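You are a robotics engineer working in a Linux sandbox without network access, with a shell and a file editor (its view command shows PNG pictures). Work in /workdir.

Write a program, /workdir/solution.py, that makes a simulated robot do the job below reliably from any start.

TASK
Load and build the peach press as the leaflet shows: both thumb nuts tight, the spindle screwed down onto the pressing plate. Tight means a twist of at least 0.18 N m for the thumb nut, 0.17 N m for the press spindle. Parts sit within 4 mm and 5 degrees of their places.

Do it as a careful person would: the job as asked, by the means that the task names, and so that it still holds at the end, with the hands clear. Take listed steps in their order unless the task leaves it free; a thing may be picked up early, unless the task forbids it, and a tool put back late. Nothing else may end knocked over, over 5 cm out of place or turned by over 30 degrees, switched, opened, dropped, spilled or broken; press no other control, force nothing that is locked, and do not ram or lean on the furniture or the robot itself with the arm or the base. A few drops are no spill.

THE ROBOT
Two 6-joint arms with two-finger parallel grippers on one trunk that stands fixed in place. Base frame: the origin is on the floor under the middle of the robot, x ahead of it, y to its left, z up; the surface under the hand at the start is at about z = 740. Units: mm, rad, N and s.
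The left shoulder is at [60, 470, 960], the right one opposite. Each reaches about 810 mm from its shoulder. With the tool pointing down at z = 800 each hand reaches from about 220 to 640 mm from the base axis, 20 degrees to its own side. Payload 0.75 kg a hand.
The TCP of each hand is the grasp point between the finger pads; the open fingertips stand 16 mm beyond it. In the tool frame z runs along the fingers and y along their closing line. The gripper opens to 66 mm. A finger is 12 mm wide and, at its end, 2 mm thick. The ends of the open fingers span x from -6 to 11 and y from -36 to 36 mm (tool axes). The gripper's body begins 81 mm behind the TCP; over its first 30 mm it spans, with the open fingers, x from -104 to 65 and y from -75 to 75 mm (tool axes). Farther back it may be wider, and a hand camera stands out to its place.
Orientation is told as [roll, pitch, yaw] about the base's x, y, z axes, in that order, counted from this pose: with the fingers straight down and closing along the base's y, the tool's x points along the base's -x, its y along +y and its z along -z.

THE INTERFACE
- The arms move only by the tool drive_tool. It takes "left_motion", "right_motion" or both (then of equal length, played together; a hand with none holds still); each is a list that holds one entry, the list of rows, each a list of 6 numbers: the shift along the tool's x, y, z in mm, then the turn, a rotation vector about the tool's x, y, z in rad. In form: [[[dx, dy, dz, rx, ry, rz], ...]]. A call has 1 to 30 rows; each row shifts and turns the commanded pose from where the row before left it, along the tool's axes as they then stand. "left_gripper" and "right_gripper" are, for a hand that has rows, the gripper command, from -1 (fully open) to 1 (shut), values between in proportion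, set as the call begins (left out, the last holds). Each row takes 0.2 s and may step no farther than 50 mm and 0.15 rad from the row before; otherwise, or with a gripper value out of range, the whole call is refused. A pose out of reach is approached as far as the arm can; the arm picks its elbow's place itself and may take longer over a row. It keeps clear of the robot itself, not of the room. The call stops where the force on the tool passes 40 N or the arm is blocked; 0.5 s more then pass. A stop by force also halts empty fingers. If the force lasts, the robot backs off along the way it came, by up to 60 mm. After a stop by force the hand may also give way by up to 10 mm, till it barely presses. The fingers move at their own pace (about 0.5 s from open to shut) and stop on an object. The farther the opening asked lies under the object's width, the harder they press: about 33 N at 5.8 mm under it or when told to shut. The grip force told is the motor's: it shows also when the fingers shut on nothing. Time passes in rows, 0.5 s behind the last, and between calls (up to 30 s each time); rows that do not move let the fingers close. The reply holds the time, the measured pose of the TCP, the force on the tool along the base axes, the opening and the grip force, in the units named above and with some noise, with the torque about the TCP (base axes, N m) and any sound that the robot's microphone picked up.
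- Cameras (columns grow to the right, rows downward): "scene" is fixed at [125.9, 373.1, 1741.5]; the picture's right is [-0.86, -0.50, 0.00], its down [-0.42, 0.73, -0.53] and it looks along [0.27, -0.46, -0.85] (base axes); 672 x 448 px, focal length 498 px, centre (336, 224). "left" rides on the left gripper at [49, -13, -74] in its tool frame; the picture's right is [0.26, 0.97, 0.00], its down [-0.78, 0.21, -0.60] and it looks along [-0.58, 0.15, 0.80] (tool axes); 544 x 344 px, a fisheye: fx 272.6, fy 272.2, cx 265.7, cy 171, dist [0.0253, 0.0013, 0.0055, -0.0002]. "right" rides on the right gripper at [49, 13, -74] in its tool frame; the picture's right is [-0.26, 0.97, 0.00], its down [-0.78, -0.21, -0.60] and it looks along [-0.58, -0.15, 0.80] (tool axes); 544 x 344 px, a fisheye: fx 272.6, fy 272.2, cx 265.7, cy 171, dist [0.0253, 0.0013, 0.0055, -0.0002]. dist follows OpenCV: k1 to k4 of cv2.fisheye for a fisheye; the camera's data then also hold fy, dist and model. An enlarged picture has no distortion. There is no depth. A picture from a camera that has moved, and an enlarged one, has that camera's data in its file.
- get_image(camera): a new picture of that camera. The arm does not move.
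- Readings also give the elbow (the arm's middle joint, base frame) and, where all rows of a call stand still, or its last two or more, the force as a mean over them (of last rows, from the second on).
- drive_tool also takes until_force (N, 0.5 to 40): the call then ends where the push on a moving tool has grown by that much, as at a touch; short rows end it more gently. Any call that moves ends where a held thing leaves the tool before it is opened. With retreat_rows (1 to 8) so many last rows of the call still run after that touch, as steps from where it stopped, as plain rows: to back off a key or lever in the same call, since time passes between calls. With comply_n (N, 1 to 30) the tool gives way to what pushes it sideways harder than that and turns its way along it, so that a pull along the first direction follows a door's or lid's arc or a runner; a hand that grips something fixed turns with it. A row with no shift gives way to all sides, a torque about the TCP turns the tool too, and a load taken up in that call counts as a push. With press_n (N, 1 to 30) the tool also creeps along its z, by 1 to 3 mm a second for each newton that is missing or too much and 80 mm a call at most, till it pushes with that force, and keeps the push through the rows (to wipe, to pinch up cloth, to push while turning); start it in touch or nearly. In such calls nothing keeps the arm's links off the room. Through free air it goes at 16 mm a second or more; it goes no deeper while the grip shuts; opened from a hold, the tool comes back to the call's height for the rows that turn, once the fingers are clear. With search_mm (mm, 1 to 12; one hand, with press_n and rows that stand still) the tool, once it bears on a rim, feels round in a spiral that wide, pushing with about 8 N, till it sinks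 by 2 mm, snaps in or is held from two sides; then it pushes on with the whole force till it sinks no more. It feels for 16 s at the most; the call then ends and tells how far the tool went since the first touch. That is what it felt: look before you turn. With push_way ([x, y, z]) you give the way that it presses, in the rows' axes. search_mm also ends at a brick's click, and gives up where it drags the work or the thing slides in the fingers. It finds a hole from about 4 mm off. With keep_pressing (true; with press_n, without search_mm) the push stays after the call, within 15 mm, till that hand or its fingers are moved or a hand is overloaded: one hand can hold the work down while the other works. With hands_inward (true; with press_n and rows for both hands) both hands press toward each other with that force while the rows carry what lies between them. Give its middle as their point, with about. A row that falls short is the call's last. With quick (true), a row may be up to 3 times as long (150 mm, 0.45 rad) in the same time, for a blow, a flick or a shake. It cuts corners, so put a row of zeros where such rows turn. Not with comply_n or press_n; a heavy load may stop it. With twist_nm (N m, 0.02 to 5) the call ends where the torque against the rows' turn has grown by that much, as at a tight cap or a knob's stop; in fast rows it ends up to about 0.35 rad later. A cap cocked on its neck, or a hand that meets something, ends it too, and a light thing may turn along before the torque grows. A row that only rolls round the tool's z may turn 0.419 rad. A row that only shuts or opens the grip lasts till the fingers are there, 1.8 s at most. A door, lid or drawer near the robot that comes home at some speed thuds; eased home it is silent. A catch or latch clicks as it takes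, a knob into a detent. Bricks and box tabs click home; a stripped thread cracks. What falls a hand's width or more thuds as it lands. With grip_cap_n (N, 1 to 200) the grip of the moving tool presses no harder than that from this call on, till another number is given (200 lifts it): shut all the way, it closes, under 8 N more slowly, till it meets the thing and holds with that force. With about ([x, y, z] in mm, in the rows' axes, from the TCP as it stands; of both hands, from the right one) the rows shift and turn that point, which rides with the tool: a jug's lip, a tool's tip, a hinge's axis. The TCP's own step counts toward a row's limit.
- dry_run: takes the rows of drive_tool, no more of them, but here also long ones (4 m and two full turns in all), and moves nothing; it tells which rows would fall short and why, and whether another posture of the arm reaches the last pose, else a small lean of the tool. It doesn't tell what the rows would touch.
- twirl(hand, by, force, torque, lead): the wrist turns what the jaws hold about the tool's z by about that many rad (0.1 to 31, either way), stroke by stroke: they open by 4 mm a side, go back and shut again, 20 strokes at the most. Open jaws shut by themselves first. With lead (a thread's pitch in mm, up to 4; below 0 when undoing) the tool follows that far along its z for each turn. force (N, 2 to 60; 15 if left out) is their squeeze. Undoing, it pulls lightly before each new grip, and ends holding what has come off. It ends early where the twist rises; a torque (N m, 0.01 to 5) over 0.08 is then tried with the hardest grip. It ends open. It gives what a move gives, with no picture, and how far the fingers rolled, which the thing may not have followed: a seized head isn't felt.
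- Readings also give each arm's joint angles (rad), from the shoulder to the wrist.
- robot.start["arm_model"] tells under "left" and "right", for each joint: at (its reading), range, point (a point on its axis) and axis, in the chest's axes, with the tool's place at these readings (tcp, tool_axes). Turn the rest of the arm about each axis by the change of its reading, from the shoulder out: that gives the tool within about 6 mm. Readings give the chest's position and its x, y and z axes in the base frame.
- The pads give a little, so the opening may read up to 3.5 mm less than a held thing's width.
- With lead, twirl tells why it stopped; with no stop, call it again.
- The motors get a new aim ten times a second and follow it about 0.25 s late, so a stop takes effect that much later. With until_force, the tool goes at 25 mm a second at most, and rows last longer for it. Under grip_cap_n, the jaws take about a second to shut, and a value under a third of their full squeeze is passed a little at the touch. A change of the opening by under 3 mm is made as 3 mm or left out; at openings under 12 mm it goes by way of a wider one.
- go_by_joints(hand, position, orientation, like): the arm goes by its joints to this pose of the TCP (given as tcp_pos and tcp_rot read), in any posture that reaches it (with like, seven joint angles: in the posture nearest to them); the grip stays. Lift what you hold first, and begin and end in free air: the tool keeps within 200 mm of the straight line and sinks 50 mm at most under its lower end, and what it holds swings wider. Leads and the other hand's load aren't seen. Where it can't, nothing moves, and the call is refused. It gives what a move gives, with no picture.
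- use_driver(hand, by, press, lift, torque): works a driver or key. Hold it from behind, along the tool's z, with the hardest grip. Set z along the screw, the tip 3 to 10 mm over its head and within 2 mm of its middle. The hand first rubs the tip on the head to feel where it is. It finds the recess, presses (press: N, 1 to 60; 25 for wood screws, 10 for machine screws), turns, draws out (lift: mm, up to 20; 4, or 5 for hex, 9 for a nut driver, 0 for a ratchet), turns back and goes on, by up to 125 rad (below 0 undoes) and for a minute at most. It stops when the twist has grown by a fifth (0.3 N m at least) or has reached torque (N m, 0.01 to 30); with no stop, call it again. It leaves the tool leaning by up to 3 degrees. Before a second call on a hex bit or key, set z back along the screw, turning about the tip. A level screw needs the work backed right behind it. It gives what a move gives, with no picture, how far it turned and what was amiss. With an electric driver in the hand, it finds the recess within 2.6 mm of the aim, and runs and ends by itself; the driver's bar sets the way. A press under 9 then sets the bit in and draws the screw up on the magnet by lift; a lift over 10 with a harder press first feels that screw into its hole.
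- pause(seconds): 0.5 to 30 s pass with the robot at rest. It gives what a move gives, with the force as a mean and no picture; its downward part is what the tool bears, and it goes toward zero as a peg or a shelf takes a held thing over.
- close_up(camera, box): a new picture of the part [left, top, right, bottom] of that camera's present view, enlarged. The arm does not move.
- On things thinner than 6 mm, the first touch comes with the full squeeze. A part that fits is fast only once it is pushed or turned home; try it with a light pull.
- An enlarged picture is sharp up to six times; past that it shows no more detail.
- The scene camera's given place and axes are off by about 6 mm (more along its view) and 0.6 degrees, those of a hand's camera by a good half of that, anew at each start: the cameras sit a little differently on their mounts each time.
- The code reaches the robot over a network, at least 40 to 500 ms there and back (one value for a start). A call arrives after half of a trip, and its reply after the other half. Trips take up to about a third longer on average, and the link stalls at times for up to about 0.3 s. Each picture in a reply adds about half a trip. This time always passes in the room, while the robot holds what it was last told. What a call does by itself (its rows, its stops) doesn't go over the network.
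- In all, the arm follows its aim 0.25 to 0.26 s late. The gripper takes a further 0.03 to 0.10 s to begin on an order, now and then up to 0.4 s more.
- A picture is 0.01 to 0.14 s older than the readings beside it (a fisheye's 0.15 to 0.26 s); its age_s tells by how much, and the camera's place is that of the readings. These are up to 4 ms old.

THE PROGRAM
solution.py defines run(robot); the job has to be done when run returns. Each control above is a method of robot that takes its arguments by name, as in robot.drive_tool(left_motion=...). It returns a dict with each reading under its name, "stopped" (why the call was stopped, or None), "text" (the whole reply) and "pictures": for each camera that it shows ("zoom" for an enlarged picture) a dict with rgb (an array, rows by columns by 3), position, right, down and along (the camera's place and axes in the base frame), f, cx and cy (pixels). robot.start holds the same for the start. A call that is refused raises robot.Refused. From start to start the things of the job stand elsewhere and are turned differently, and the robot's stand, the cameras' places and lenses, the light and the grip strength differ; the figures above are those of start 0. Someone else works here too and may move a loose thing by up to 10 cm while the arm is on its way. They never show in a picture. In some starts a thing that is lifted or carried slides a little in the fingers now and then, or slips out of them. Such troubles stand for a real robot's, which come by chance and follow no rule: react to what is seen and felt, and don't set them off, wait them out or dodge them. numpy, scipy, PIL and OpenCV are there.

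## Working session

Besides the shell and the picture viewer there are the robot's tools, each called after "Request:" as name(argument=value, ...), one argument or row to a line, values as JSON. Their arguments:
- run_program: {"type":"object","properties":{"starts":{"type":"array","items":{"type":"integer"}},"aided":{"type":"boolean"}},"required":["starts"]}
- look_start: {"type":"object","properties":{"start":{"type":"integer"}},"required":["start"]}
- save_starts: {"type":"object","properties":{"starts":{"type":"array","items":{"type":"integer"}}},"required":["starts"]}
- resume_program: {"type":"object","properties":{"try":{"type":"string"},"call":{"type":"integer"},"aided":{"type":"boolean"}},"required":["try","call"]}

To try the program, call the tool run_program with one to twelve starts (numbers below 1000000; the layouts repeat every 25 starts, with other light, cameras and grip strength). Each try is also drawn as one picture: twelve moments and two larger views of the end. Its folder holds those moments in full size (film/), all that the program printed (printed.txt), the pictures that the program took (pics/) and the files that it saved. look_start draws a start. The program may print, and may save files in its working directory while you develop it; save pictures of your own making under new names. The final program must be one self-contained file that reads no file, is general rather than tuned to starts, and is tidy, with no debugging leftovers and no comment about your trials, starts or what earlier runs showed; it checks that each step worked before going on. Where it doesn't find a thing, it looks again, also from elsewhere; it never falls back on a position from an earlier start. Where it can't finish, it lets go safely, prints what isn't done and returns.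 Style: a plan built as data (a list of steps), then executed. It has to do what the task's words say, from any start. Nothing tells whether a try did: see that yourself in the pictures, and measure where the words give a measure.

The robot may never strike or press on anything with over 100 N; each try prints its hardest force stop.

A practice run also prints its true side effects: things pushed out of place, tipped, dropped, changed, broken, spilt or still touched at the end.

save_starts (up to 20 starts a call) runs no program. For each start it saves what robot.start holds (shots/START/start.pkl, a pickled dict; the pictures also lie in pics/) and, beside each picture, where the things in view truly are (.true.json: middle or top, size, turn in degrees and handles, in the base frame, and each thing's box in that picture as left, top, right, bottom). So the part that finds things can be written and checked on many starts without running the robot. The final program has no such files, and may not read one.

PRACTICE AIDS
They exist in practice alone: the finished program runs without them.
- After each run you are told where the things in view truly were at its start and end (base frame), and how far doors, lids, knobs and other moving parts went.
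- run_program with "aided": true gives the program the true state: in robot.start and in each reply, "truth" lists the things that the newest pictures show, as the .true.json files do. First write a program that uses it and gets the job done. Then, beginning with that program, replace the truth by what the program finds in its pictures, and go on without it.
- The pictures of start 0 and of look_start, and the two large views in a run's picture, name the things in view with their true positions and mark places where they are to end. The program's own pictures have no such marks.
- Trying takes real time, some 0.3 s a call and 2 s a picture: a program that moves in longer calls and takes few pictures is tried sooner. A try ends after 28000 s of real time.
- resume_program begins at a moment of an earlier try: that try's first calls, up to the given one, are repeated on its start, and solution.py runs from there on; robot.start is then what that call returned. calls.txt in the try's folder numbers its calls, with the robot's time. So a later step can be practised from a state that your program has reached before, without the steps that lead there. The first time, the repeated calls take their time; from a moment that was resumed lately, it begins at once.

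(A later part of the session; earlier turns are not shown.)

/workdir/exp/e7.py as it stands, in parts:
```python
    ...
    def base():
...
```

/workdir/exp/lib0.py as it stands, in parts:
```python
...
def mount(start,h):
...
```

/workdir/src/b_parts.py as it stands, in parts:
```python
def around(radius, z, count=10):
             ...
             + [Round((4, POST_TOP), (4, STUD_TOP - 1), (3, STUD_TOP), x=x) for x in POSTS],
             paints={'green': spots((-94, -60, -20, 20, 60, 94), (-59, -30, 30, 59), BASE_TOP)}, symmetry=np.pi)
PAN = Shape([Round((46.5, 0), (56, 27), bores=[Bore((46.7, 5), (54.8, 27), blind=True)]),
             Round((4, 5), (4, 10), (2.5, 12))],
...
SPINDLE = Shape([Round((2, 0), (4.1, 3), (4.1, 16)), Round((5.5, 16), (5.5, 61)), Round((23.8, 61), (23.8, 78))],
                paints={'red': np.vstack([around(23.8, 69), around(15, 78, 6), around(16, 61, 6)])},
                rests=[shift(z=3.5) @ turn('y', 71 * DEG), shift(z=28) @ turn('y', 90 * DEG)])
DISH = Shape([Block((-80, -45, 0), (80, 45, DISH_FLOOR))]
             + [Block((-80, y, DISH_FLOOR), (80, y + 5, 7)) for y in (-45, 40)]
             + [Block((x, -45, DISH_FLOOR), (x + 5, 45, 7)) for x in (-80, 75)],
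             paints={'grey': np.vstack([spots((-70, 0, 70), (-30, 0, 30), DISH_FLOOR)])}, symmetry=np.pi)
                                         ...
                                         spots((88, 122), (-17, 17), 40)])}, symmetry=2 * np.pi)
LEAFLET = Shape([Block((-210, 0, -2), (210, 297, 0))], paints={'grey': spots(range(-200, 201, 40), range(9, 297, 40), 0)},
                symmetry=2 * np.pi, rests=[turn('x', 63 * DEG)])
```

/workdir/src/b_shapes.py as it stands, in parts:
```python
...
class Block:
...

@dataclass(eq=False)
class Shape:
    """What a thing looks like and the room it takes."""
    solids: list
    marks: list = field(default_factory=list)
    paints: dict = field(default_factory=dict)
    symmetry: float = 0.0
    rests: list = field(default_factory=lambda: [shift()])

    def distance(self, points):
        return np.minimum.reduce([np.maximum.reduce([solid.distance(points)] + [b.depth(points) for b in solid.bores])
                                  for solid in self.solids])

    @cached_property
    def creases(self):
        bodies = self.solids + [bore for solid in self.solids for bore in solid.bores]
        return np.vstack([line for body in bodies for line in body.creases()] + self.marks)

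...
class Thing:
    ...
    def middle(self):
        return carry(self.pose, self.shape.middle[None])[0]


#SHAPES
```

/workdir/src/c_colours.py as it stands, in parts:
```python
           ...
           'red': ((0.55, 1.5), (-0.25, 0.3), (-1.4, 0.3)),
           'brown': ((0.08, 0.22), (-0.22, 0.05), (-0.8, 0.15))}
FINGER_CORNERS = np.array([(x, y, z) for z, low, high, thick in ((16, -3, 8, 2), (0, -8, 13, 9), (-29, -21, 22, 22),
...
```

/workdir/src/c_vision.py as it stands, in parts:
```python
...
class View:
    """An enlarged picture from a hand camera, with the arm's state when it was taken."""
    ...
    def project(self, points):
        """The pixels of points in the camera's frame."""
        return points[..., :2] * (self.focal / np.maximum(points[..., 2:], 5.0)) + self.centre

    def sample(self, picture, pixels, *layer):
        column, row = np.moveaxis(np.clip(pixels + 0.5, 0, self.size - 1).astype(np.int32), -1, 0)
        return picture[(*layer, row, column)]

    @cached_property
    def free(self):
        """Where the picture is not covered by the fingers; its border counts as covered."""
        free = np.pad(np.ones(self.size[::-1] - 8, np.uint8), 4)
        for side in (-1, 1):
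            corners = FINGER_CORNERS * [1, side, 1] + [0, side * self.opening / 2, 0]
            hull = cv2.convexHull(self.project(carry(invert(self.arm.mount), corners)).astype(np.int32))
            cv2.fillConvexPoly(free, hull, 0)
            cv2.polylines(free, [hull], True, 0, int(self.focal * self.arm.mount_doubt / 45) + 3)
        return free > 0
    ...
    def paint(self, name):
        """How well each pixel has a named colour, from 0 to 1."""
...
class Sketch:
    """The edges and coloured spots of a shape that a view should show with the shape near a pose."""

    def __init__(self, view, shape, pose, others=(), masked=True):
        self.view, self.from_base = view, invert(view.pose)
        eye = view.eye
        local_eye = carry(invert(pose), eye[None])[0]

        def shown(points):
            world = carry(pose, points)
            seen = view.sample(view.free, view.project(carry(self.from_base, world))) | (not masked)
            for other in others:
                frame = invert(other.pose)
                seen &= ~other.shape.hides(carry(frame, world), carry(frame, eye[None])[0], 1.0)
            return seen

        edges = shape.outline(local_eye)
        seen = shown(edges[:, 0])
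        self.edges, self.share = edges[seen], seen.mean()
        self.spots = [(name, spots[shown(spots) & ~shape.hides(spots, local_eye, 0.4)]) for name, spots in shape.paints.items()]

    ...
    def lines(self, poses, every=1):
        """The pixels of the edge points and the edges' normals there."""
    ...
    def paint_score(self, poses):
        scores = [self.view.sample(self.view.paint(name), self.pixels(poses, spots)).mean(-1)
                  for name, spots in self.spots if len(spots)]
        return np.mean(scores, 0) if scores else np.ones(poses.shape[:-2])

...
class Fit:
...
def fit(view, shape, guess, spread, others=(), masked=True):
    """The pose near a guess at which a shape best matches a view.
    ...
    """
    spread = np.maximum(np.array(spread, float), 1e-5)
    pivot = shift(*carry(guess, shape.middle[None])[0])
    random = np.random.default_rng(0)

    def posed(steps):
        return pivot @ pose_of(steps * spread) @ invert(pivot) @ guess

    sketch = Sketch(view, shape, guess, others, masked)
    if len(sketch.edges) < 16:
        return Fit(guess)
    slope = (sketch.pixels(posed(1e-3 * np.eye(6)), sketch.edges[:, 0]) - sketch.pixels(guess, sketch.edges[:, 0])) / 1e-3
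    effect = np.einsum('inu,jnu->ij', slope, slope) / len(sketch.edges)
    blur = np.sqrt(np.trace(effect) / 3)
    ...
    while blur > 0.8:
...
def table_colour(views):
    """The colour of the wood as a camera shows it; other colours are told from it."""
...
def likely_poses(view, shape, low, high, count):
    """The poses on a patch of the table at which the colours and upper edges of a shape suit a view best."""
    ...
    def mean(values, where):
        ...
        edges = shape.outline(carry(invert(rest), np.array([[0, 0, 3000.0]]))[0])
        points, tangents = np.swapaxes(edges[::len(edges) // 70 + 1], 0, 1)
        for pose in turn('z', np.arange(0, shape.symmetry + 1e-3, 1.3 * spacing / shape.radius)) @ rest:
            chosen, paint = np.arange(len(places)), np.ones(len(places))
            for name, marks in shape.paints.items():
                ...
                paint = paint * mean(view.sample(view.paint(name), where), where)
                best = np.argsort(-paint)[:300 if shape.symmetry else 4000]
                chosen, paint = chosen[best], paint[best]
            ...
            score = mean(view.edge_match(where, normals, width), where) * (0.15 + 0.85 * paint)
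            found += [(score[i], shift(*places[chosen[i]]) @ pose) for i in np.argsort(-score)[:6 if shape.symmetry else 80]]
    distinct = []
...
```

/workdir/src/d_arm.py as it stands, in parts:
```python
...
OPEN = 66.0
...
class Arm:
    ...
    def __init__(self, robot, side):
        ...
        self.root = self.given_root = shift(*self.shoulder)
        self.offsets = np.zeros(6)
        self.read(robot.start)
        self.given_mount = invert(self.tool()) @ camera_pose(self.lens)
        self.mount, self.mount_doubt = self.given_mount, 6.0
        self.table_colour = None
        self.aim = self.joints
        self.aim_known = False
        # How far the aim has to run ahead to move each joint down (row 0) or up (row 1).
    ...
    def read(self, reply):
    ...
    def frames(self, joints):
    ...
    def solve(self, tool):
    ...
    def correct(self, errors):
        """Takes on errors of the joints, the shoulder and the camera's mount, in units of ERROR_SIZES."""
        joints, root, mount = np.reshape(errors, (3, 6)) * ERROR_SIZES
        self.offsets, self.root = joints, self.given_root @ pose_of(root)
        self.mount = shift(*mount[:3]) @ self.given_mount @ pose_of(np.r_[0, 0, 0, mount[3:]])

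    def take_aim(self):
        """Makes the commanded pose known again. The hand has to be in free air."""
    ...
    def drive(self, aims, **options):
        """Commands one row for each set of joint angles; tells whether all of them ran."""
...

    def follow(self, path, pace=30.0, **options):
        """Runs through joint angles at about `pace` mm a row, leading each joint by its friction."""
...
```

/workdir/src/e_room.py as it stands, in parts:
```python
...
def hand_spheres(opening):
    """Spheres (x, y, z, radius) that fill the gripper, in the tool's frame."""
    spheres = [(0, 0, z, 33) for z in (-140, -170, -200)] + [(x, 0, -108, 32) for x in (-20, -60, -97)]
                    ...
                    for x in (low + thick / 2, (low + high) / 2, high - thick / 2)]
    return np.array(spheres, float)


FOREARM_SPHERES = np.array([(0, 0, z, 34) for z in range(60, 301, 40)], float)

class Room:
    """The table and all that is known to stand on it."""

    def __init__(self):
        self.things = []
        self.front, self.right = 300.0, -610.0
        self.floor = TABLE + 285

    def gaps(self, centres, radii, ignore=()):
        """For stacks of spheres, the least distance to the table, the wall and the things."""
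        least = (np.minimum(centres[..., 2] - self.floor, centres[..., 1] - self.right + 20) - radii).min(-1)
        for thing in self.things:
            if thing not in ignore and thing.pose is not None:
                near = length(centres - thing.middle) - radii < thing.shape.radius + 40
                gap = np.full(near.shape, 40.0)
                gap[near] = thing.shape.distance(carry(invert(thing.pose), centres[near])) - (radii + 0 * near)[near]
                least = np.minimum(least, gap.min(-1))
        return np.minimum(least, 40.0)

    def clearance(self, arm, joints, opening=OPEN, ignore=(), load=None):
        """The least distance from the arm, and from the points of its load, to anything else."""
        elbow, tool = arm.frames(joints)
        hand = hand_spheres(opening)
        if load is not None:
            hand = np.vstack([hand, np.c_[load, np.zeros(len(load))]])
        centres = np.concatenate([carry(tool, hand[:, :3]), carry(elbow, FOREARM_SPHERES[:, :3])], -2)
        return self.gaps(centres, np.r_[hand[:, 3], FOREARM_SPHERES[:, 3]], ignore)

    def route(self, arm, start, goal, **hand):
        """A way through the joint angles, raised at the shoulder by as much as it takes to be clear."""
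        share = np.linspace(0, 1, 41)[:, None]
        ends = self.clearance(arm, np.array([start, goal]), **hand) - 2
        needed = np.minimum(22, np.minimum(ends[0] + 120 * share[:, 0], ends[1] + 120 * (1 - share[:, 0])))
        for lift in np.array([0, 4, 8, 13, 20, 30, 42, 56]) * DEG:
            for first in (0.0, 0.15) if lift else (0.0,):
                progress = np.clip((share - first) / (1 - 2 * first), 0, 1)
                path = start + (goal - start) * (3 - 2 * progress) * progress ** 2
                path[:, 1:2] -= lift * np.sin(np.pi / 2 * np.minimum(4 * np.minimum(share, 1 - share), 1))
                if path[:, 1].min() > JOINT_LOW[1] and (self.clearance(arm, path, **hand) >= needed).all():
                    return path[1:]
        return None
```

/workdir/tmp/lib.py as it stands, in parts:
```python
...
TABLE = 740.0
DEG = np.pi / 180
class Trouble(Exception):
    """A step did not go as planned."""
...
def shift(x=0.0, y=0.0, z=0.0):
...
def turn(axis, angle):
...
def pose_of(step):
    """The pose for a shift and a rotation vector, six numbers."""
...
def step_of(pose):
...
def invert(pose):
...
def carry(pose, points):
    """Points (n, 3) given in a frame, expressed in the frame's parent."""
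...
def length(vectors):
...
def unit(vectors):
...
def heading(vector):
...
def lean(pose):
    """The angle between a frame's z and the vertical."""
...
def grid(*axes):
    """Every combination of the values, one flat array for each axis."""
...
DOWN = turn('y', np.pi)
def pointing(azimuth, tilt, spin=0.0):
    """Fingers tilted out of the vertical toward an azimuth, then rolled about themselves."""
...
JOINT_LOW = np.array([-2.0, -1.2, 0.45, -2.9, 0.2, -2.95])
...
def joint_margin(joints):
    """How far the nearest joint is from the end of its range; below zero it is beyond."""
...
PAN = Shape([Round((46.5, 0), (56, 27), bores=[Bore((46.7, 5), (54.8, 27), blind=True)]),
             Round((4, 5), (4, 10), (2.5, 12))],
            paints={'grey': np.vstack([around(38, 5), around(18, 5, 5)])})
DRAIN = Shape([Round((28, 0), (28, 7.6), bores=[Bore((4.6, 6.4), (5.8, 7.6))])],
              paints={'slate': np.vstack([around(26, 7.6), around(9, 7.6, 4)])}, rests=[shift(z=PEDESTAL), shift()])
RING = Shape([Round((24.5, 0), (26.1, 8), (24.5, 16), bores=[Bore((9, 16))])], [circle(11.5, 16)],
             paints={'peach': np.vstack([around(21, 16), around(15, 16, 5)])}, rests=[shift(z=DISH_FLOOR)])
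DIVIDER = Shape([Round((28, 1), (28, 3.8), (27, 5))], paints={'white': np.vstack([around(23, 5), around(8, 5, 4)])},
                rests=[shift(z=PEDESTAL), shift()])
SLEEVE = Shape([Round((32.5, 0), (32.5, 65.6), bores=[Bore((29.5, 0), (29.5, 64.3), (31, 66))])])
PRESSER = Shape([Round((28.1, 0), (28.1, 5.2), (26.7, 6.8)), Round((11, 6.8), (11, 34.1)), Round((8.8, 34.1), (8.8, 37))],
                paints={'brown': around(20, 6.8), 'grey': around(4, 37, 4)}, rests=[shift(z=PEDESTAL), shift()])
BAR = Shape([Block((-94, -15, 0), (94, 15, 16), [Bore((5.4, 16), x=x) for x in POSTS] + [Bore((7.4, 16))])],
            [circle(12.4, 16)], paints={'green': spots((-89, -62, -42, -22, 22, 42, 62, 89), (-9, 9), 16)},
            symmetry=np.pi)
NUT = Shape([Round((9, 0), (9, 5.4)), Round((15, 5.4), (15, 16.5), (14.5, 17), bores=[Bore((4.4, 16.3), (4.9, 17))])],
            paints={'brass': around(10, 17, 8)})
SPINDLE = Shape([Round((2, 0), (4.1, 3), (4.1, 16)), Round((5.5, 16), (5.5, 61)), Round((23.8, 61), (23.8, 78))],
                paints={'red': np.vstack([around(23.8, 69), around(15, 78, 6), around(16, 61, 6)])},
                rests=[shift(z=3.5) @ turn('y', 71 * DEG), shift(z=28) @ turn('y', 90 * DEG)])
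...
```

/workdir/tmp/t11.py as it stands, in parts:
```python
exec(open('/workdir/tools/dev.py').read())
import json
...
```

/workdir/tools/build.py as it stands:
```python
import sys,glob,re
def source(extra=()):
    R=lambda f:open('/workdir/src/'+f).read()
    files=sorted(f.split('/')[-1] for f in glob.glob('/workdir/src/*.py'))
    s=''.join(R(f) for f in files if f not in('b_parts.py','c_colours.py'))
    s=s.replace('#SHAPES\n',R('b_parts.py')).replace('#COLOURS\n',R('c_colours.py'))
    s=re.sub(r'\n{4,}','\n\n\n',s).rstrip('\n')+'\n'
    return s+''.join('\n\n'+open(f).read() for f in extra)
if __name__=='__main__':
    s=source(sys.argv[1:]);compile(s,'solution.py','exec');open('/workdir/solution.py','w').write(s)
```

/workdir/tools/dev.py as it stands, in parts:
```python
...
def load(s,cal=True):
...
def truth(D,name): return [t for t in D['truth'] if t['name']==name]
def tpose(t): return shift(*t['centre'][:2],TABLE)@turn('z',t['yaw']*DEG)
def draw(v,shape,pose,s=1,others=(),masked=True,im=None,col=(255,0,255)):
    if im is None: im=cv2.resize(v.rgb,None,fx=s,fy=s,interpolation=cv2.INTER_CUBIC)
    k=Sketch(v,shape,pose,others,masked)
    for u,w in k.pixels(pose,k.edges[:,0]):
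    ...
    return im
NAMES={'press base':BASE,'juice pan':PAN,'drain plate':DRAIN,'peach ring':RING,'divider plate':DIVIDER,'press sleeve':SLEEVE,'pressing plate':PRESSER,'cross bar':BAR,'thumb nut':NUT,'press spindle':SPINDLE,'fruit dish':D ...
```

View /workdir/tmp/m.png

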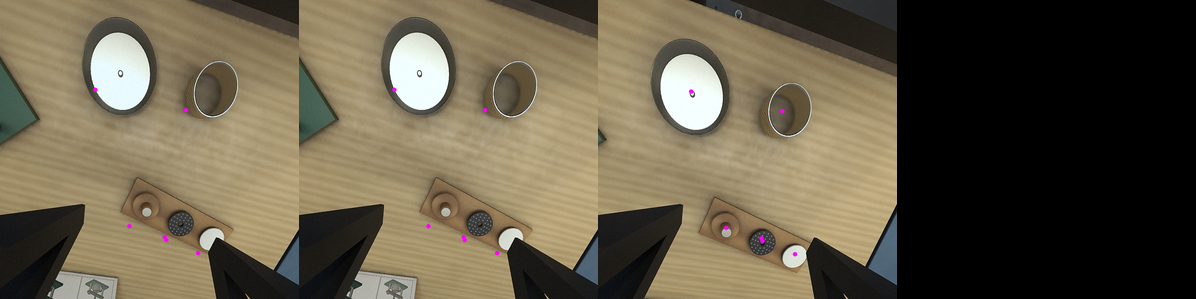

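```bash
cd /workdir && python - <<'E'
f='/workdir/src/b_shapes.py';s=open(f).read()
s=s.replace('''@dataclass(eq=False)
class Shape:
    """What a thing looks like and the room it takes."""
''','''class Placed:
    """A whole shape as one solid of a larger one."""
    bores = ()

    def __init__(self, shape, pose):
        self.shape, self.pose, self.inverse = shape, pose, invert(pose)

    def moved(self, line):
        return np.stack([carry(self.pose, line[:, 0]), line[:, 1] @ self.pose[:3, :3].T], 1)

    def distance(self, points):
        return self.shape.distance(carry(self.inverse, points))

    def creases(self):
        return [self.moved(self.shape.creases)]

    def flanks(self, eye):
        eye = carry(self.inverse, eye[None])[0]
        return [self.moved(line) for solid in self.shape.solids for line in solid.flanks(eye)]


@dataclass(eq=False)
class Shape:
    """What a thing looks like and the room it takes.

    It looks the same again after a turn of `symmetry` about its z (0: after any turn). It lies on the
    table in one of its `rests`, or leans out of that by about `wobble`.
    """
''')
s=s.replace('''    rests: list = field(default_factory=lambda: [shift()])
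''','''    rests: list = field(default_factory=lambda: [shift()])
    wobble: float = 0.006
''')
s=s.replace('''        return carry(self.pose, self.shape.middle[None])[0]
''','''        return carry(self.pose, self.shape.middle[None])[0]

    def distance(self, points):
        return self.shape.distance(carry(invert(self.pose), points))

    def hides(self, points, eye):
        ways = unit(points - eye)
        near = length(np.cross(self.middle - eye, ways)) < self.shape.radius
        near &= length(points - eye) > length(self.middle - eye) - self.shape.radius
        if near.any():
            frame = invert(self.pose)
            near[near] = self.shape.hides(carry(frame, points[near]), carry(frame, eye[None])[0], 1.0)
        return near
''')
open(f,'w').write(s)

f='/workdir/src/c_vision.py';s=open(f).read()
s=s.replace('''                frame = invert(other.pose)
                seen &= ~other.shape.hides(carry(frame, world), carry(frame, eye[None])[0], 1.0)
''','''                seen &= ~other.hides(world, eye)
''')
s=s.replace("[(name, spots[shown(spots) & ~shape.hides(spots, local_eye, 0.4)]) for name, spots in shape.paints.items()]","[(name, marks[shown(marks)]) for name, marks in shape.paints.items()]")
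s=s.replace('''self.pixels(poses, spots)).mean(-1)
                  for name, spots in self.spots if len(spots)]''','''self.pixels(poses, marks)).mean(-1)
                  for name, marks in self.spots if len(marks)]''')
s=s.replace("others=(), masked=True","others=()").replace("others, masked)","others)").replace(" | (not masked)","")
s=s.replace('''        for pose in turn('z', np.arange(0, shape.symmetry + 1e-3, 1.3 * spacing / shape.radius)) @ rest:
''','''        for pose in turn('z', np.arange(0, sweep + 1e-3, 1.3 * spacing / shape.radius)) @ rest:
''')
s=s.replace('''        points, tangents = np.swapaxes(edges[::len(edges) // 70 + 1], 0, 1)
''','''        points, tangents = np.swapaxes(edges[::len(edges) // 70 + 1], 0, 1)
        sweep = shape.symmetry or 2 * np.pi * (0.1 < lean(rest) < 3)
''')
s=s.replace("[:300 if shape.symmetry else 4000]","[:300 if sweep else 4000]").replace("[:6 if shape.symmetry else 80]","[:6 if sweep else 80]")
open(f,'w').write(s)

f='/workdir/src/b_parts.py';s=open(f).read()
s=s.replace("""16)},
            symmetry=np.pi)""","""16)},
            symmetry=np.pi, wobble=0.18)""")
s=s.replace("""                paints={'red': np.vstack([around(23.8, 69), around(15, 78, 6), around(16, 61, 6)])},
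                rests=[shift(z=3.5) @ turn('y', 71 * DEG), shift(z=28) @ turn('y', 90 * DEG)])""",
"""                paints={'red': np.vstack([around(19, 65, 7), around(19, 74, 7)])}, wobble=0.1,
                rests=[shift(-50, 0, 3.5) @ turn('y', 71 * DEG), shift(-50, 0, 28) @ turn('y', 90 * DEG),
                       shift(z=78) @ DOWN])""")
s=s[:s.index('LEAFLET =')]+"""# The leaflet faces the robot to within 40 degrees; the ground under its leaning sheet counts as taken.
LEAFLET = Shape([Block((-210, 0, -1), (210, 297, 0))], symmetry=80 * DEG, wobble=0.01,
                paints={'grey': spots(range(-200, 201, 40), (9, 50, 100, 160), 0),
                        'wood': np.vstack([spots(range(-200, 201, 40), [-10], 20), spots((-226, 226), (5, 20), 0)])},
                rests=[turn('z', -130 * DEG) @ turn('x', 63 * DEG)])
"""
s=s.replace("; the ground under its leaning sheet counts as taken","")
open(f,'w').write(s)
f='/workdir/src/c_colours.py';s=open(f).read()
s=s.replace("(-0.8, 0.15))}","(-0.8, 0.15)),\n           'wood': ((-0.06, 0.09), (-0.15, 0.1), (-0.8, 0.45))}")
open(f,'w').write(s)

f='/workdir/src/d_arm.py';s=open(f).read()
s=s.replace('''    def take_aim(self):''','''    def look(self, points=None):
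        """A picture, taken at rest, that holds the points; without points, a wide one of the table below."""
        for _ in range(3):
            self.read(self.robot.pause(seconds=0.5))
            box = [116, 0, 416, 110] if points is None else self.box_around(points)
            view = View(self.robot.close_up(camera=self.side, box=box)['pictures']['zoom'], self)
            if length(view.tool[:3, 3] - self.tool()[:3, 3]) < 0.6:
                break
        return view

    def box_around(self, points):
        seen = carry(invert(self.tool() @ self.mount), points)
        rays = np.clip(seen[:, :2] / np.maximum(seen[:, 2:], 10), -1.1, 1.1)
        middle, half = (rays.min(0) + rays.max(0)) / 2, max(np.ptp(rays, axis=0).max() / 2, 0.17)
        ends = middle + np.array([[-half, 0], [half, 0]])
        angle = np.arctan(length(ends))[:, None]
        bent = angle * (1 + sum(k * angle ** (2 * i + 2) for i, k in enumerate(self.lens['dist'])))
        pixels = unit(ends) * bent * [self.lens['f'], self.lens['fy']] + [self.lens['cx'], self.lens['cy']]
        height, width = self.lens['rgb'].shape[:2]
        row = int(np.clip(pixels[:, 1].mean(), 20, height - 20))
        return [int(np.clip(pixels[0, 0], 0, width - 60)), row - 20, int(np.clip(pixels[1, 0], 60, width)), row + 20]

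    def take_aim(self):''')
open(f,'w').write(s)
E
cat > src/f_finding.py <<'E'

# ---------------------------------------------------------------- finding things

SURVEYS = [[(380, 430, -8), (520, 400, 15), (480, 150, 20), (380, 150, -8)],
           [(340, 280, -14), (450, 520, 8), (580, 470, 28), (540, 260, 28), (420, 100, 12)]]
SIGHTING_NOISE = np.array([0.4, 0.4, 0.4, 0.1 * DEG, 0.1 * DEG, 0.1 * DEG])


def doubt(shape, across, wobble=None):
    """The spread for a fit of a lying thing whose place is known to about `across` mm."""
    wobble = shape.wobble if wobble is None else wobble
    turned = across / shape.radius if shape.symmetry or wobble > 0.02 else 0
    return [across, across, 0.7 + 40 * wobble, wobble, wobble, min(turned, 0.2)]


def extent(thing, margin):
    """Points around a thing, for a picture to hold."""
    points = carry(thing.pose, thing.shape.creases[::3, 0])
    return points + margin * unit(points - thing.middle)


class Scout:
    """Finds the things in the arms' pictures, and calibrates the arms on the press base."""

    def __init__(self, arms, room, base):
        self.arms, self.room, self.base = arms, room, base
        self.sightings = []

    def survey(self, stations):
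        views = []
        for arm in self.arms:
            for x, y, tilt in stations:
                tool = shift(x, y * np.sign(arm.shoulder[1]), 1090) @ pointing(0, tilt * DEG)
                self.room.travel(arm, arm.solve(tool))
                views.append(arm.look())
            self.room.park(arm)
            if arm.table_colour is None:
                arm.table_colour = table_colour(views[-len(stations):])
        return views

    def clashes(self, thing, pose):
        points = carry(pose, thing.shape.creases[:, 0])
        middle = carry(pose, thing.shape.middle[None])
        return any((other.distance(points) < -3.5).mean() > 0.06
                   or other.shape.radius < 70 and length(middle[0] - other.middle) < 0.6 * other.shape.radius
                   for other in self.room.others(thing))

    def find(self, thing, views, low=(130, -820), high=(1020, 680), calibrated=True):
        """Looks for a thing all over a patch of the table; gives it a pose if it is there."""
        shape, others = thing.shape, self.room.others(thing)
        found = [(score, view, pose) for view in views for score, pose in likely_poses(view, shape, low, high, 3)]
        found = [entry for entry in sorted(found, key=lambda entry: -entry[0]) if not self.clashes(thing, entry[2])]
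        best, best_merit = None, 0.42
        for _, view, pose in found[:8]:
            spread = doubt(shape, 2 + shape.radius / 18) if calibrated else [12, 12, 12, 0.05, 0.05, 0.08]
            first = fit(view, shape, pose, spread, others)
            if first.merit < 0.35 or self.clashes(thing, first.pose):
                continue
            merits = [first.merit]
            if calibrated:
                witnesses = [other for other in views if other is not view and other.shows(first.pose, shape)]
                checks = [fit(other, shape, first.pose, doubt(shape, 2.5), others) for other in witnesses[:3]]
                merits += [check.merit for check in checks if check.share > 0.6]
            merit = (sum(merits) + 0.4) / (len(merits) + 1)
            if merit > best_merit:
                best, best_merit = first.pose, merit
            if best_merit > 0.66:
                break
        thing.pose = best
        return best is not None

    def find_table_edges(self, views):
        """Takes the table to begin where most of a line across the pictures shows wood."""
        def first_wooden(lines):
            wood = shown = 0
            for view in views:
                seen = carry(invert(view.pose), lines)
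                free = view.sample(view.free, view.project(seen)) & (seen[..., 2] > 30)
                wood, shown = wood + (free * view.sample(view.paint('wood'), view.project(seen))).sum(1), shown + free.sum(1)
            return lines[np.argmax(np.minimum.accumulate((wood > 0.35 * shown)[::-1])[::-1] & (shown > 0)), 0]

        across, along = np.arange(0, 250, 4.0), np.linspace(0, 1, 80)
        self.room.front = first_wooden(shift(100 + across[:, None], 1000 * along - 500, TABLE)[..., :3, 3])[0]
        self.room.right = first_wooden(shift(300 + 500 * along, across[:, None] - 830, TABLE)[..., :3, 3])[1]

    def calibration_postures(self, arm, count):
        """Postures, as unlike each other as can be, from which the camera sees the base."""
        azimuth, tilt, spin, far = grid(np.arange(-180, 180, 20) * DEG, np.arange(0, 66, 13) * DEG,
                                        np.arange(-180, 180, 45) * DEG, [230, 300, 380, 460, 560])
        tools = pointing(azimuth, tilt, spin)
        target = self.base.pose[:3, 3] + [0, 0, 40]
        tools[:, :3, 3] = target - (far[:, None] * (tools[:, :3, :3] @ [-0.16, 0, 0.99])
                                    + tools[:, :3, :3] @ arm.mount[:3, 3])
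        joints = arm.solve(tools)
        good = (joint_margin(joints) > 0.05) & (joints[:, 4] > 0.4) & (tools[:, 2, 3] > 1030)
        good[good] = self.room.clearance(arm, joints[good]) > 22
        joints, far = joints[good], far[good]
        chosen = [far.argmin()]
        while len(chosen) < count:
            apart = length((joints[:, None] - joints[chosen]) * [1, 2, 1.5, 0.7, 1, 0.5]).min(1)
            chosen.append((apart / far ** 1.5).argmax())
        return sorted(joints[chosen], key=lambda posture: posture[5])

    def calibrate(self, arm):
        """Looks at the base from many sides to learn where the arm and its camera truly are."""
        good = 0
        for count in (8, 12):
            for joints in self.calibration_postures(arm, count):
                if not self.room.travel(arm, joints, must=False):
                    continue
                far = length(arm.tool()[:3, 3] - self.base.middle) + 80
                view = arm.look(extent(self.base, 15 + far * (0.04 if good > 1 else 0.12)))
                seen = fit(view, self.base.shape, self.base.pose, [0.05 * far] * 3 + [0.05] * 3)
                if seen.merit > 0.5:
                    self.sightings.append((arm, view.joints, invert(view.pose) @ seen.pose))
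                    self.solve_errors()
                    good += 1
            if good >= 6:
                arm.mount_doubt = 1.2
                return self.room.park(arm)
        raise Trouble(f'the {arm.side} camera did not see the press base clearly')

    def solve_errors(self):
        start = shift(*self.base.pose[:2, 3], TABLE) @ turn('z', heading(self.base.pose[:3, 0]))

        def misses(values):
            self.base.pose = start @ shift(*values[:2]) @ turn('z', values[2] / 100)
            parts = [values[3:]]
            for arm, errors in zip(self.arms, values[3:].reshape(2, -1)):
                arm.correct(errors)
                own = [sighting[1:] for sighting in self.sightings if sighting[0] is arm]
                if own:
                    joints, seen = map(np.array, zip(*own))
                    miss = step_of(invert(self.base.pose) @ arm.tool(joints) @ arm.mount @ seen)
                    parts.append((miss / SIGHTING_NOISE).ravel())
            return np.concatenate(parts)

        first = np.concatenate([np.zeros(3)] + [arm.errors for arm in self.arms])
        misses(least_squares(misses, first, loss='soft_l1', f_scale=2, max_nfev=40).x)
E
python - <<'E'
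f='/workdir/src/d_arm.py';s=open(f).read()
s=s.replace("        self.offsets = np.zeros(6)\n","        self.errors, self.offsets = np.zeros(18), np.zeros(6)\n")
s=s.replace("        self.offsets, self.root = joints, self.given_root @ pose_of(root)","        self.errors, self.offsets, self.root = np.array(errors), joints, self.given_root @ pose_of(root)")
open(f,'w').write(s)
f='/workdir/src/c_vision.py';s=open(f).read()
s=s.replace('''    @cached_property
    def free(self):''','''    def shows(self, pose, shape):
        seen = carry(invert(self.pose) @ pose, shape.creases[::5, 0])
        return (self.sample(self.free, self.project(seen)) & (seen[:, 2] > 20)).mean() > 0.6

    @cached_property
    def free(self):''')
open(f,'w').write(s)
f='/workdir/src/e_room.py';s=open(f).read()
s=s.replace('''    def gaps(self''','''    def others(self, *left_out):
        return [thing for thing in self.things if thing.pose is not None and thing not in left_out]

    def gaps(self''')
open(f,'w').write(s)
f='/workdir/tools/dev.py';s=open(f).read()
s=s.replace("others=(),masked=True,","others=(),").replace("Sketch(v,shape,pose,others,masked)","Sketch(v,shape,pose,others)")
open(f,'w').write(s)
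E
cat > tmp/t12.py <<'E'
exec(open('/workdir/tools/dev.py').read())
ORDER=['press base','leaflet','cross bar','peach ring','peach ring','press spindle','juice pan','drain plate','divider plate','pressing plate','plate board','fruit dish','thumb nut','thumb nut','press sleeve','spindle rest']
for s in map(int,sys.argv[1:]):
    D,arms,V=load(s);V=[v for v in V if v.tag=='survey'];o=[]
    room=Room();room.things=[Thing(n,NAMES[n]) for n in ORDER];sc=Scout(list(arms.values()),room,room.things[0]);t0=time.time()
    for th in room.things:
        T=[np.array(t['centre']) for t in truth(D,th.name)];t1=time.time()
        ok=sc.find(th,V);n=th.name.split()[0 if 'plate' in th.name else -1]
        if not ok:o.append(n+' MISSING');continue
        m=th.middle if th.shape is not LEAFLET else th.pose[:3,3]+96*unit(th.pose[:3,1]*[1,1,0])+[0,0,133]
        e=min([length(m-c) for c in T]+[999])
        if e>3 and th.shape is not DISH or e>6:o.append(f'{n} {e:.0f}')
    sc.find_table_edges(V)
    print(s,'; '.join(o),'| edges',room.front,room.right,f'{time.time()-t0:.0f}s',flush=True)
E
(python tmp/t12.py 0 3 4 6 10 12 > tmp/a.txt 2>&1 &  python tmp/t12.py 13 14 16 17 18 > tmp/b.txt 2>&1; wait; cat tmp/a.txt tmp/b.txt)
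```

```text
0 spindle 9; drain 26 | edges 276.0 -778.0 109s
3 spindle 4; pan 3; plate MISSING; sleeve 3 | edges 172.0 -678.0 69s
4 bar 13; spindle 13; plate MISSING | edges 168.0 -678.0 74s
6 plate MISSING; sleeve 3 | edges 228.0 -630.0 72s
10 leaflet 7; bar 3; spindle 4; pan 45; drain MISSING; divider 529; pressing MISSING; plate MISSING; sleeve 708; rest 3 | edges 164.0 -678.0 67s
12 spindle 8; plate 75; dish 597; nut 3 | edges 176.0 -678.0 64s
13 leaflet 6; bar 11; plate MISSING; nut 3 | edges 228.0 -630.0 65s
14 spindle 9; pan 7; plate MISSING; sleeve 5 | edges 228.0 -630.0 74s
16 base 3; leaflet 6; drain 7; plate 6; dish 12; nut 8 | edges 224.0 -630.0 73s
17 leaflet 4; bar 10; ring 688; spindle MISSING; pan 624; pressing 21; plate MISSING; nut 54; nut 34 | edges 168.0 -682.0 75s
18 base 5; leaflet 457; plate MISSING; rest 4 | edges 248.0 -786.0 70s
```

```bash
cd /workdir && python - <<'E'
f='/workdir/src/f_finding.py';s=open(f).read()
s=s.replace('''        middle = carry(pose, thing.shape.middle[None])
        return any((other.distance(points) < -3.5).mean() > 0.06
                   or other.shape.radius < 70 and length(middle[0] - other.middle) < 0.6 * other.shape.radius
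                   for other in self.room.others(thing))
''','''        middle = carry(pose, thing.shape.middle[None])[0]
        return any((other.distance(points) < -3.5).mean() > 0.06
                   or max(thing.shape.radius, other.shape.radius) < 70 and length(middle - other.middle) < 22
                   for other in self.room.others(thing))
''')
open(f,'w').write(s)

f='/workdir/src/e_room.py';s=open(f).read()
s=s[:s.index('class Room:')]
s=s.replace("""    return np.array(spheres, float)
""","""    spheres = np.array(spheres, float)
    spheres[:, 3] += np.interp(spheres[:, 2], [-80, -20, 5], [4, 1.5, 0])
    return spheres
""").replace("that fill the gripper, in the tool's frame","that fill the gripper, with more to spare away from the tips")
s+='''class Room:
    """The table and all that is known to stand on it."""

    def __init__(self):
        self.things = []
        self.front, self.right = 300.0, -610.0
        self.floor = TABLE + 265

    def others(self, *left_out):
        return [thing for thing in self.things if thing.pose is not None and thing not in left_out]

    def gaps(self, centres, radii, left_out=()):
        """For stacks of spheres, the least distance to the table, the wall and the things."""
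        least = (np.minimum(centres[..., 2] - self.floor, centres[..., 1] - self.right + 20) - radii).min(-1)
        for thing in self.others(*left_out):
            near = length(centres - thing.middle) - radii < thing.shape.radius + 30
            if near.any():
                gap = np.full(near.shape, 30.0)
                gap[near] = thing.distance(centres[near]) - np.broadcast_to(radii, near.shape)[near]
                least = np.minimum(least, gap.min(-1))
        return np.minimum(least, 30.0)

    def clearance(self, arm, joints, opening=None, left_out=()):
        """The least distance from the arm to anything else; with no opening given, the hand is taken as it is."""
        elbow, tool = arm.frames(joints)
        hand = hand_spheres(arm.opening if opening is None else opening)
        if opening is None and arm.held:
            load = carry(arm.in_hand, arm.held.shape.creases[::3, 0])
            hand, left_out = np.vstack([hand, np.c_[load, np.zeros(len(load))]]), [arm.held, *left_out]
        centres = np.concatenate([carry(tool, hand[:, :3]), carry(elbow, FOREARM_SPHERES[:, :3])], -2)
        return self.gaps(centres, np.r_[hand[:, 3], FOREARM_SPHERES[:, 3]], left_out)

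    def way_up(self, arm, joints):
        """The postures straight up from one, as far as it takes to be in the open or as the arm can."""
        path = arm.solve(shift(z=np.arange(0, 181, 10)) @ arm.tool(joints))
        gaps = self.clearance(arm, path)
        fine = (joint_margin(path) > -0.1) & (gaps > min(gaps[0] - 1, 5))
        fine[1:] &= np.abs(np.diff(path, axis=0)).max(1) < 0.2
        fine[0] = True
        return path[:np.argmax(np.minimum(gaps, 18) * np.minimum.accumulate(fine)) + 1]

    def arc(self, arm, start, goal):
        """A way through the joint angles, raised at the shoulder by as much as it takes to be clear."""
        share = np.linspace(0, 1, 61)[:, None]
        ends = self.clearance(arm, np.array([start, goal])) - 2
        for lift in np.array([0, 2, 4, 7, 10, 14, 20, 30, 42, 56]) * DEG:
            for wait in (0.0, 0.15, 0.25) if lift else (0.0,):
                progress = np.clip((share - wait) / (1 - 2 * wait), 0, 1)
                path = start + (goal - start) * (3 - 2 * progress) * progress ** 2
                path[:, 1:2] -= lift * np.sin(np.pi / 2 * np.minimum(4 * np.minimum(share, 1 - share), 1))
                places = arm.tool(path)[:, :3, 3]
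                needed = np.minimum(ends[0] + 0.12 * length(places - places[0]),
                                    ends[1] + 0.12 * length(places - places[-1]))
                if path[:, 1].min() > JOINT_LOW[1] and (self.clearance(arm, path) >= np.minimum(needed, 22)).all():
                    return path[1:]
        return None

    def travel(self, arm, goal, must=True):
        """Takes the arm to a posture: straight up into the open, across, and straight down."""
        up, down = self.way_up(arm, arm.joints), self.way_up(arm, goal)[::-1]
        across = self.arc(arm, up[-1], down[0])
        if across is None:
            if must:
                raise Trouble(f'the {arm.side} arm has no clear way')
            return False
        for path, pace in ((up[1:], 15), (across, 30 if arm.held else 42), (down[1:], 12)):
            if path is across and not arm.aim_known:
                arm.take_aim()
            if len(path) and not arm.follow(path, pace):
                raise Trouble(f'the {arm.side} arm was stopped on its way')
        return True

    def park(self, arm):
        posture = arm.solve(shift(*arm.shoulder + [320, 0, 125]) @ DOWN)
        if np.abs(arm.joints - posture).max() > 0.1:
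            self.travel(arm, posture)
'''
open(f,'w').write(s)

f='/workdir/src/d_arm.py';s=open(f).read()
s=s.replace("        self.table_colour = None\n","        self.table_colour = None\n        self.held, self.in_hand = None, None\n")
s=s.replace('''    def follow(self''','''    def grip(self, opening, squeeze=200.0):
        command = {self.side + '_gripper': float(np.clip(1 - 2 * opening / OPEN, -1, 1))}
        self.drive(np.array([self.aim] * (1 if squeeze > 30 else 8)), grip_cap_n=squeeze, **command)

    def follow(self''')
open(f,'w').write(s)
E
cat > src/g_grips.py <<'E'

# ---------------------------------------------------------------- grips

STAND_OFF = 48.0


def pinch(point, lowest, tilt, flip, roll=0.0):
    """A tool pose with the pads at a point, closing along y, and the fingertips down to z = lowest."""
    beyond = (point[2] - lowest - 5.5 * abs(np.sin(tilt))) / (np.cos(tilt) * np.cos(roll))
    return (shift(*point) @ turn('x', roll) @ pointing(0, tilt, flip)
            @ shift(-2 * min(abs(tilt) / 0.2, 1), 0, min(beyond, 16) - 16))


class Grips:
    """The ways to hold a shape, as (tool pose in the shape's frame, cost), and how to work the fingers."""

    def __init__(self, ways, width, opening, release, squeeze=200.0):
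        self.tools, self.costs = map(np.array, zip(*ways))
        self.width, self.opening, self.release, self.squeeze = width, opening, release, squeeze


def pinches(point, lowest, tilts=(0, 12, 24, 34, 44), roll=0.0, cost=0.0):
    return [(pinch(point, lowest, tilt * DEG, flip, roll * DEG), cost + (tilt / 45) ** 2)
            for tilt in tilts for flip in (0, np.pi)]


EITHER_WAY = (0, 15, -15, 30, -30, 42, -42)
GRIPS = {
    PAN: Grips(pinches((0, 51, 18), 9, EITHER_WAY, roll=-20), width=2, opening=26, release=15),
    DRAIN: Grips(pinches((0, 0, 4), -2) + pinches((0, 0, 5), 1.2, (0, 12, 24), cost=3), 56, OPEN, 64),
    RING: Grips(pinches((0, 0, 9), 2.5), width=52, opening=64, release=62, squeeze=3.5),
    DIVIDER: Grips(pinches((0, 0, 2.5), -3.5) + pinches((0, 0, 3), 1, (0, 12), cost=3), 56, OPEN, OPEN),
    SLEEVE: Grips(pinches((0, 31, 60), 51, EITHER_WAY), width=3, opening=20, release=13),
    PRESSER: Grips(pinches((0, 0, 28), 20), width=22, opening=40, release=32),
    BAR: Grips([way for x in (0, 25, -25, 50, -50) for roll in (0, 14, -14)
                for way in pinches((x, 0, 9), 6 if roll else 3, (0, 15, 30, 42), roll, (x / 25) ** 2 + 2 * abs(roll) / 14)],
               width=30, opening=44, release=42),
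    NUT: Grips(pinches((0, 0, 11), 3), width=30, opening=46, release=40),
    SPINDLE: Grips([(shift(z=69.5) @ pointing(0, tilt * DEG, flip) @ shift(-2 * (tilt > 0), 0, -8), abs(tilt) / 100)
                    for tilt in (0, 30, 45, 60, 75, 90, 105, 120) for flip in (0, np.pi)], 48, 62, 58),
}


def likenesses(shape):
    """The turns after which a shape looks the same."""
    return turn('z', np.arange(0, 2 * np.pi - 1e-6, shape.symmetry or 15 * DEG))


def strain(joints):
    """The cost of a posture: near a joint's end, the stretched elbow or the straight wrist the arm is less exact."""
    margin = joint_margin(joints)
    cost = (3 * np.maximum(0.25 - margin, 0) + 2 * np.maximum(0.85 - joints[..., 2], 0)
            + 3 * np.maximum(0.65 - joints[..., 4], 0) + 0.08 * np.abs(joints[..., 3]) + 0.04 * np.abs(joints[..., 5]))
    return np.where(margin > 0, cost, np.inf)


def work_postures(arm, tools, rise):
    """The postures met at a thing: gripping it, drawing the fingers away, and holding it `rise` mm higher."""
    return arm.solve(np.stack([tools @ shift(z=-back) for back in (0, 8, 22, STAND_OFF)] + [shift(z=rise) @ tools], -3))


def reach_costs(arm, tools, rise):
    joints = work_postures(arm, tools, rise)
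    smooth = np.abs(joints - joints[..., :1, :]).max((-1, -2)) < 0.7
    return np.where(smooth, strain(joints).max(-1), np.inf)


def work_costs(room, arm, thing, tools, opening, rise):
    """The cost of working at each of the tool poses; infinite where the arm can't, or would touch something."""
    costs = reach_costs(arm, tools, rise)
    possible = np.isfinite(costs)
    if possible.any():
        gaps = room.clearance(arm, work_postures(arm, tools[possible], rise), opening, [thing])
        tight = np.minimum(gaps[:, 0] + 1, gaps[:, 1:].min(1))
        costs[possible] += np.where(tight > 1, 3 / (1 + np.maximum(gaps[:, 1:].min(1), 0)) + 6 / (6 + gaps[:, 3].clip(0)), np.inf)
    return costs
E
cat > tmp/t13.py <<'E'
exec(open('/workdir/tools/dev.py').read())
for sh,g in GRIPS.items():
    n=[k for k in NAMES if NAMES[k] is sh][0];o=[]
    for T in g.tools[:14]:
        h=hand_spheres(g.opening);P=carry(T,h[:,:3]);o.append(f'{(sh.distance(P)-h[:,3]).min():.0f}/{(P[:,2]-h[:,3]).min():.1f}')
    print(n,' '.join(o))
E
python tmp/t13.py
```

```text
juice pan 8/4.0 8/4.0 8/4.2 8/4.5 8/4.5 8/4.2 7/4.4 6/4.9 6/4.9 7/4.4 2/4.4 2/1.0 2/1.0 2/4.4
drain plate 5/-2.0 5/-2.0 5/-1.8 5/-1.6 5/-1.7 5/-1.3 5/-1.7 5/-1.1 5/-1.7 5/-13.8 5/1.2 5/1.2 5/1.4 5/1.6
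peach ring 6/2.5 6/2.5 6/2.7 6/2.9 6/2.8 6/3.2 6/2.8 6/3.4 6/2.8 6/-9.3
divider plate 5/-3.5 5/-3.5 5/-3.3 5/-3.1 5/-3.2 5/-2.8 5/-3.2 5/-2.6 5/-3.2 5/-15.3 5/1.0 5/1.0 5/1.2 5/1.4
press sleeve 6/51.0 6/51.0 5/51.2 5/51.5 5/51.5 5/51.2 3/51.3 3/51.8 3/51.8 3/51.3 -1/51.3 -1/44.6 -1/44.6 -1/51.3
pressing plate 9/20.0 9/20.0 9/20.2 9/20.4 9/20.3 9/20.7 9/20.3 9/20.9 9/20.3 9/8.2
cross bar 7/3.0 7/3.0 7/3.2 7/3.5 7/3.3 7/3.8 7/3.3 7/-3.4 6/0.3 6/0.3 6/0.5 6/0.8 6/0.6 6/1.1
thumb nut 8/3.0 8/3.0 8/3.2 8/3.4 8/3.3 8/3.7 8/3.3 8/3.9 8/3.3 8/-8.8
press spindle 7/61.5 7/61.5 7/60.1 7/60.6 7/60.2 7/45.5 7/50.7 7/5.8 7/24.4 7/-32.1 7/-0.5 7/-65.5 7/-22.2 7/-92.1
```

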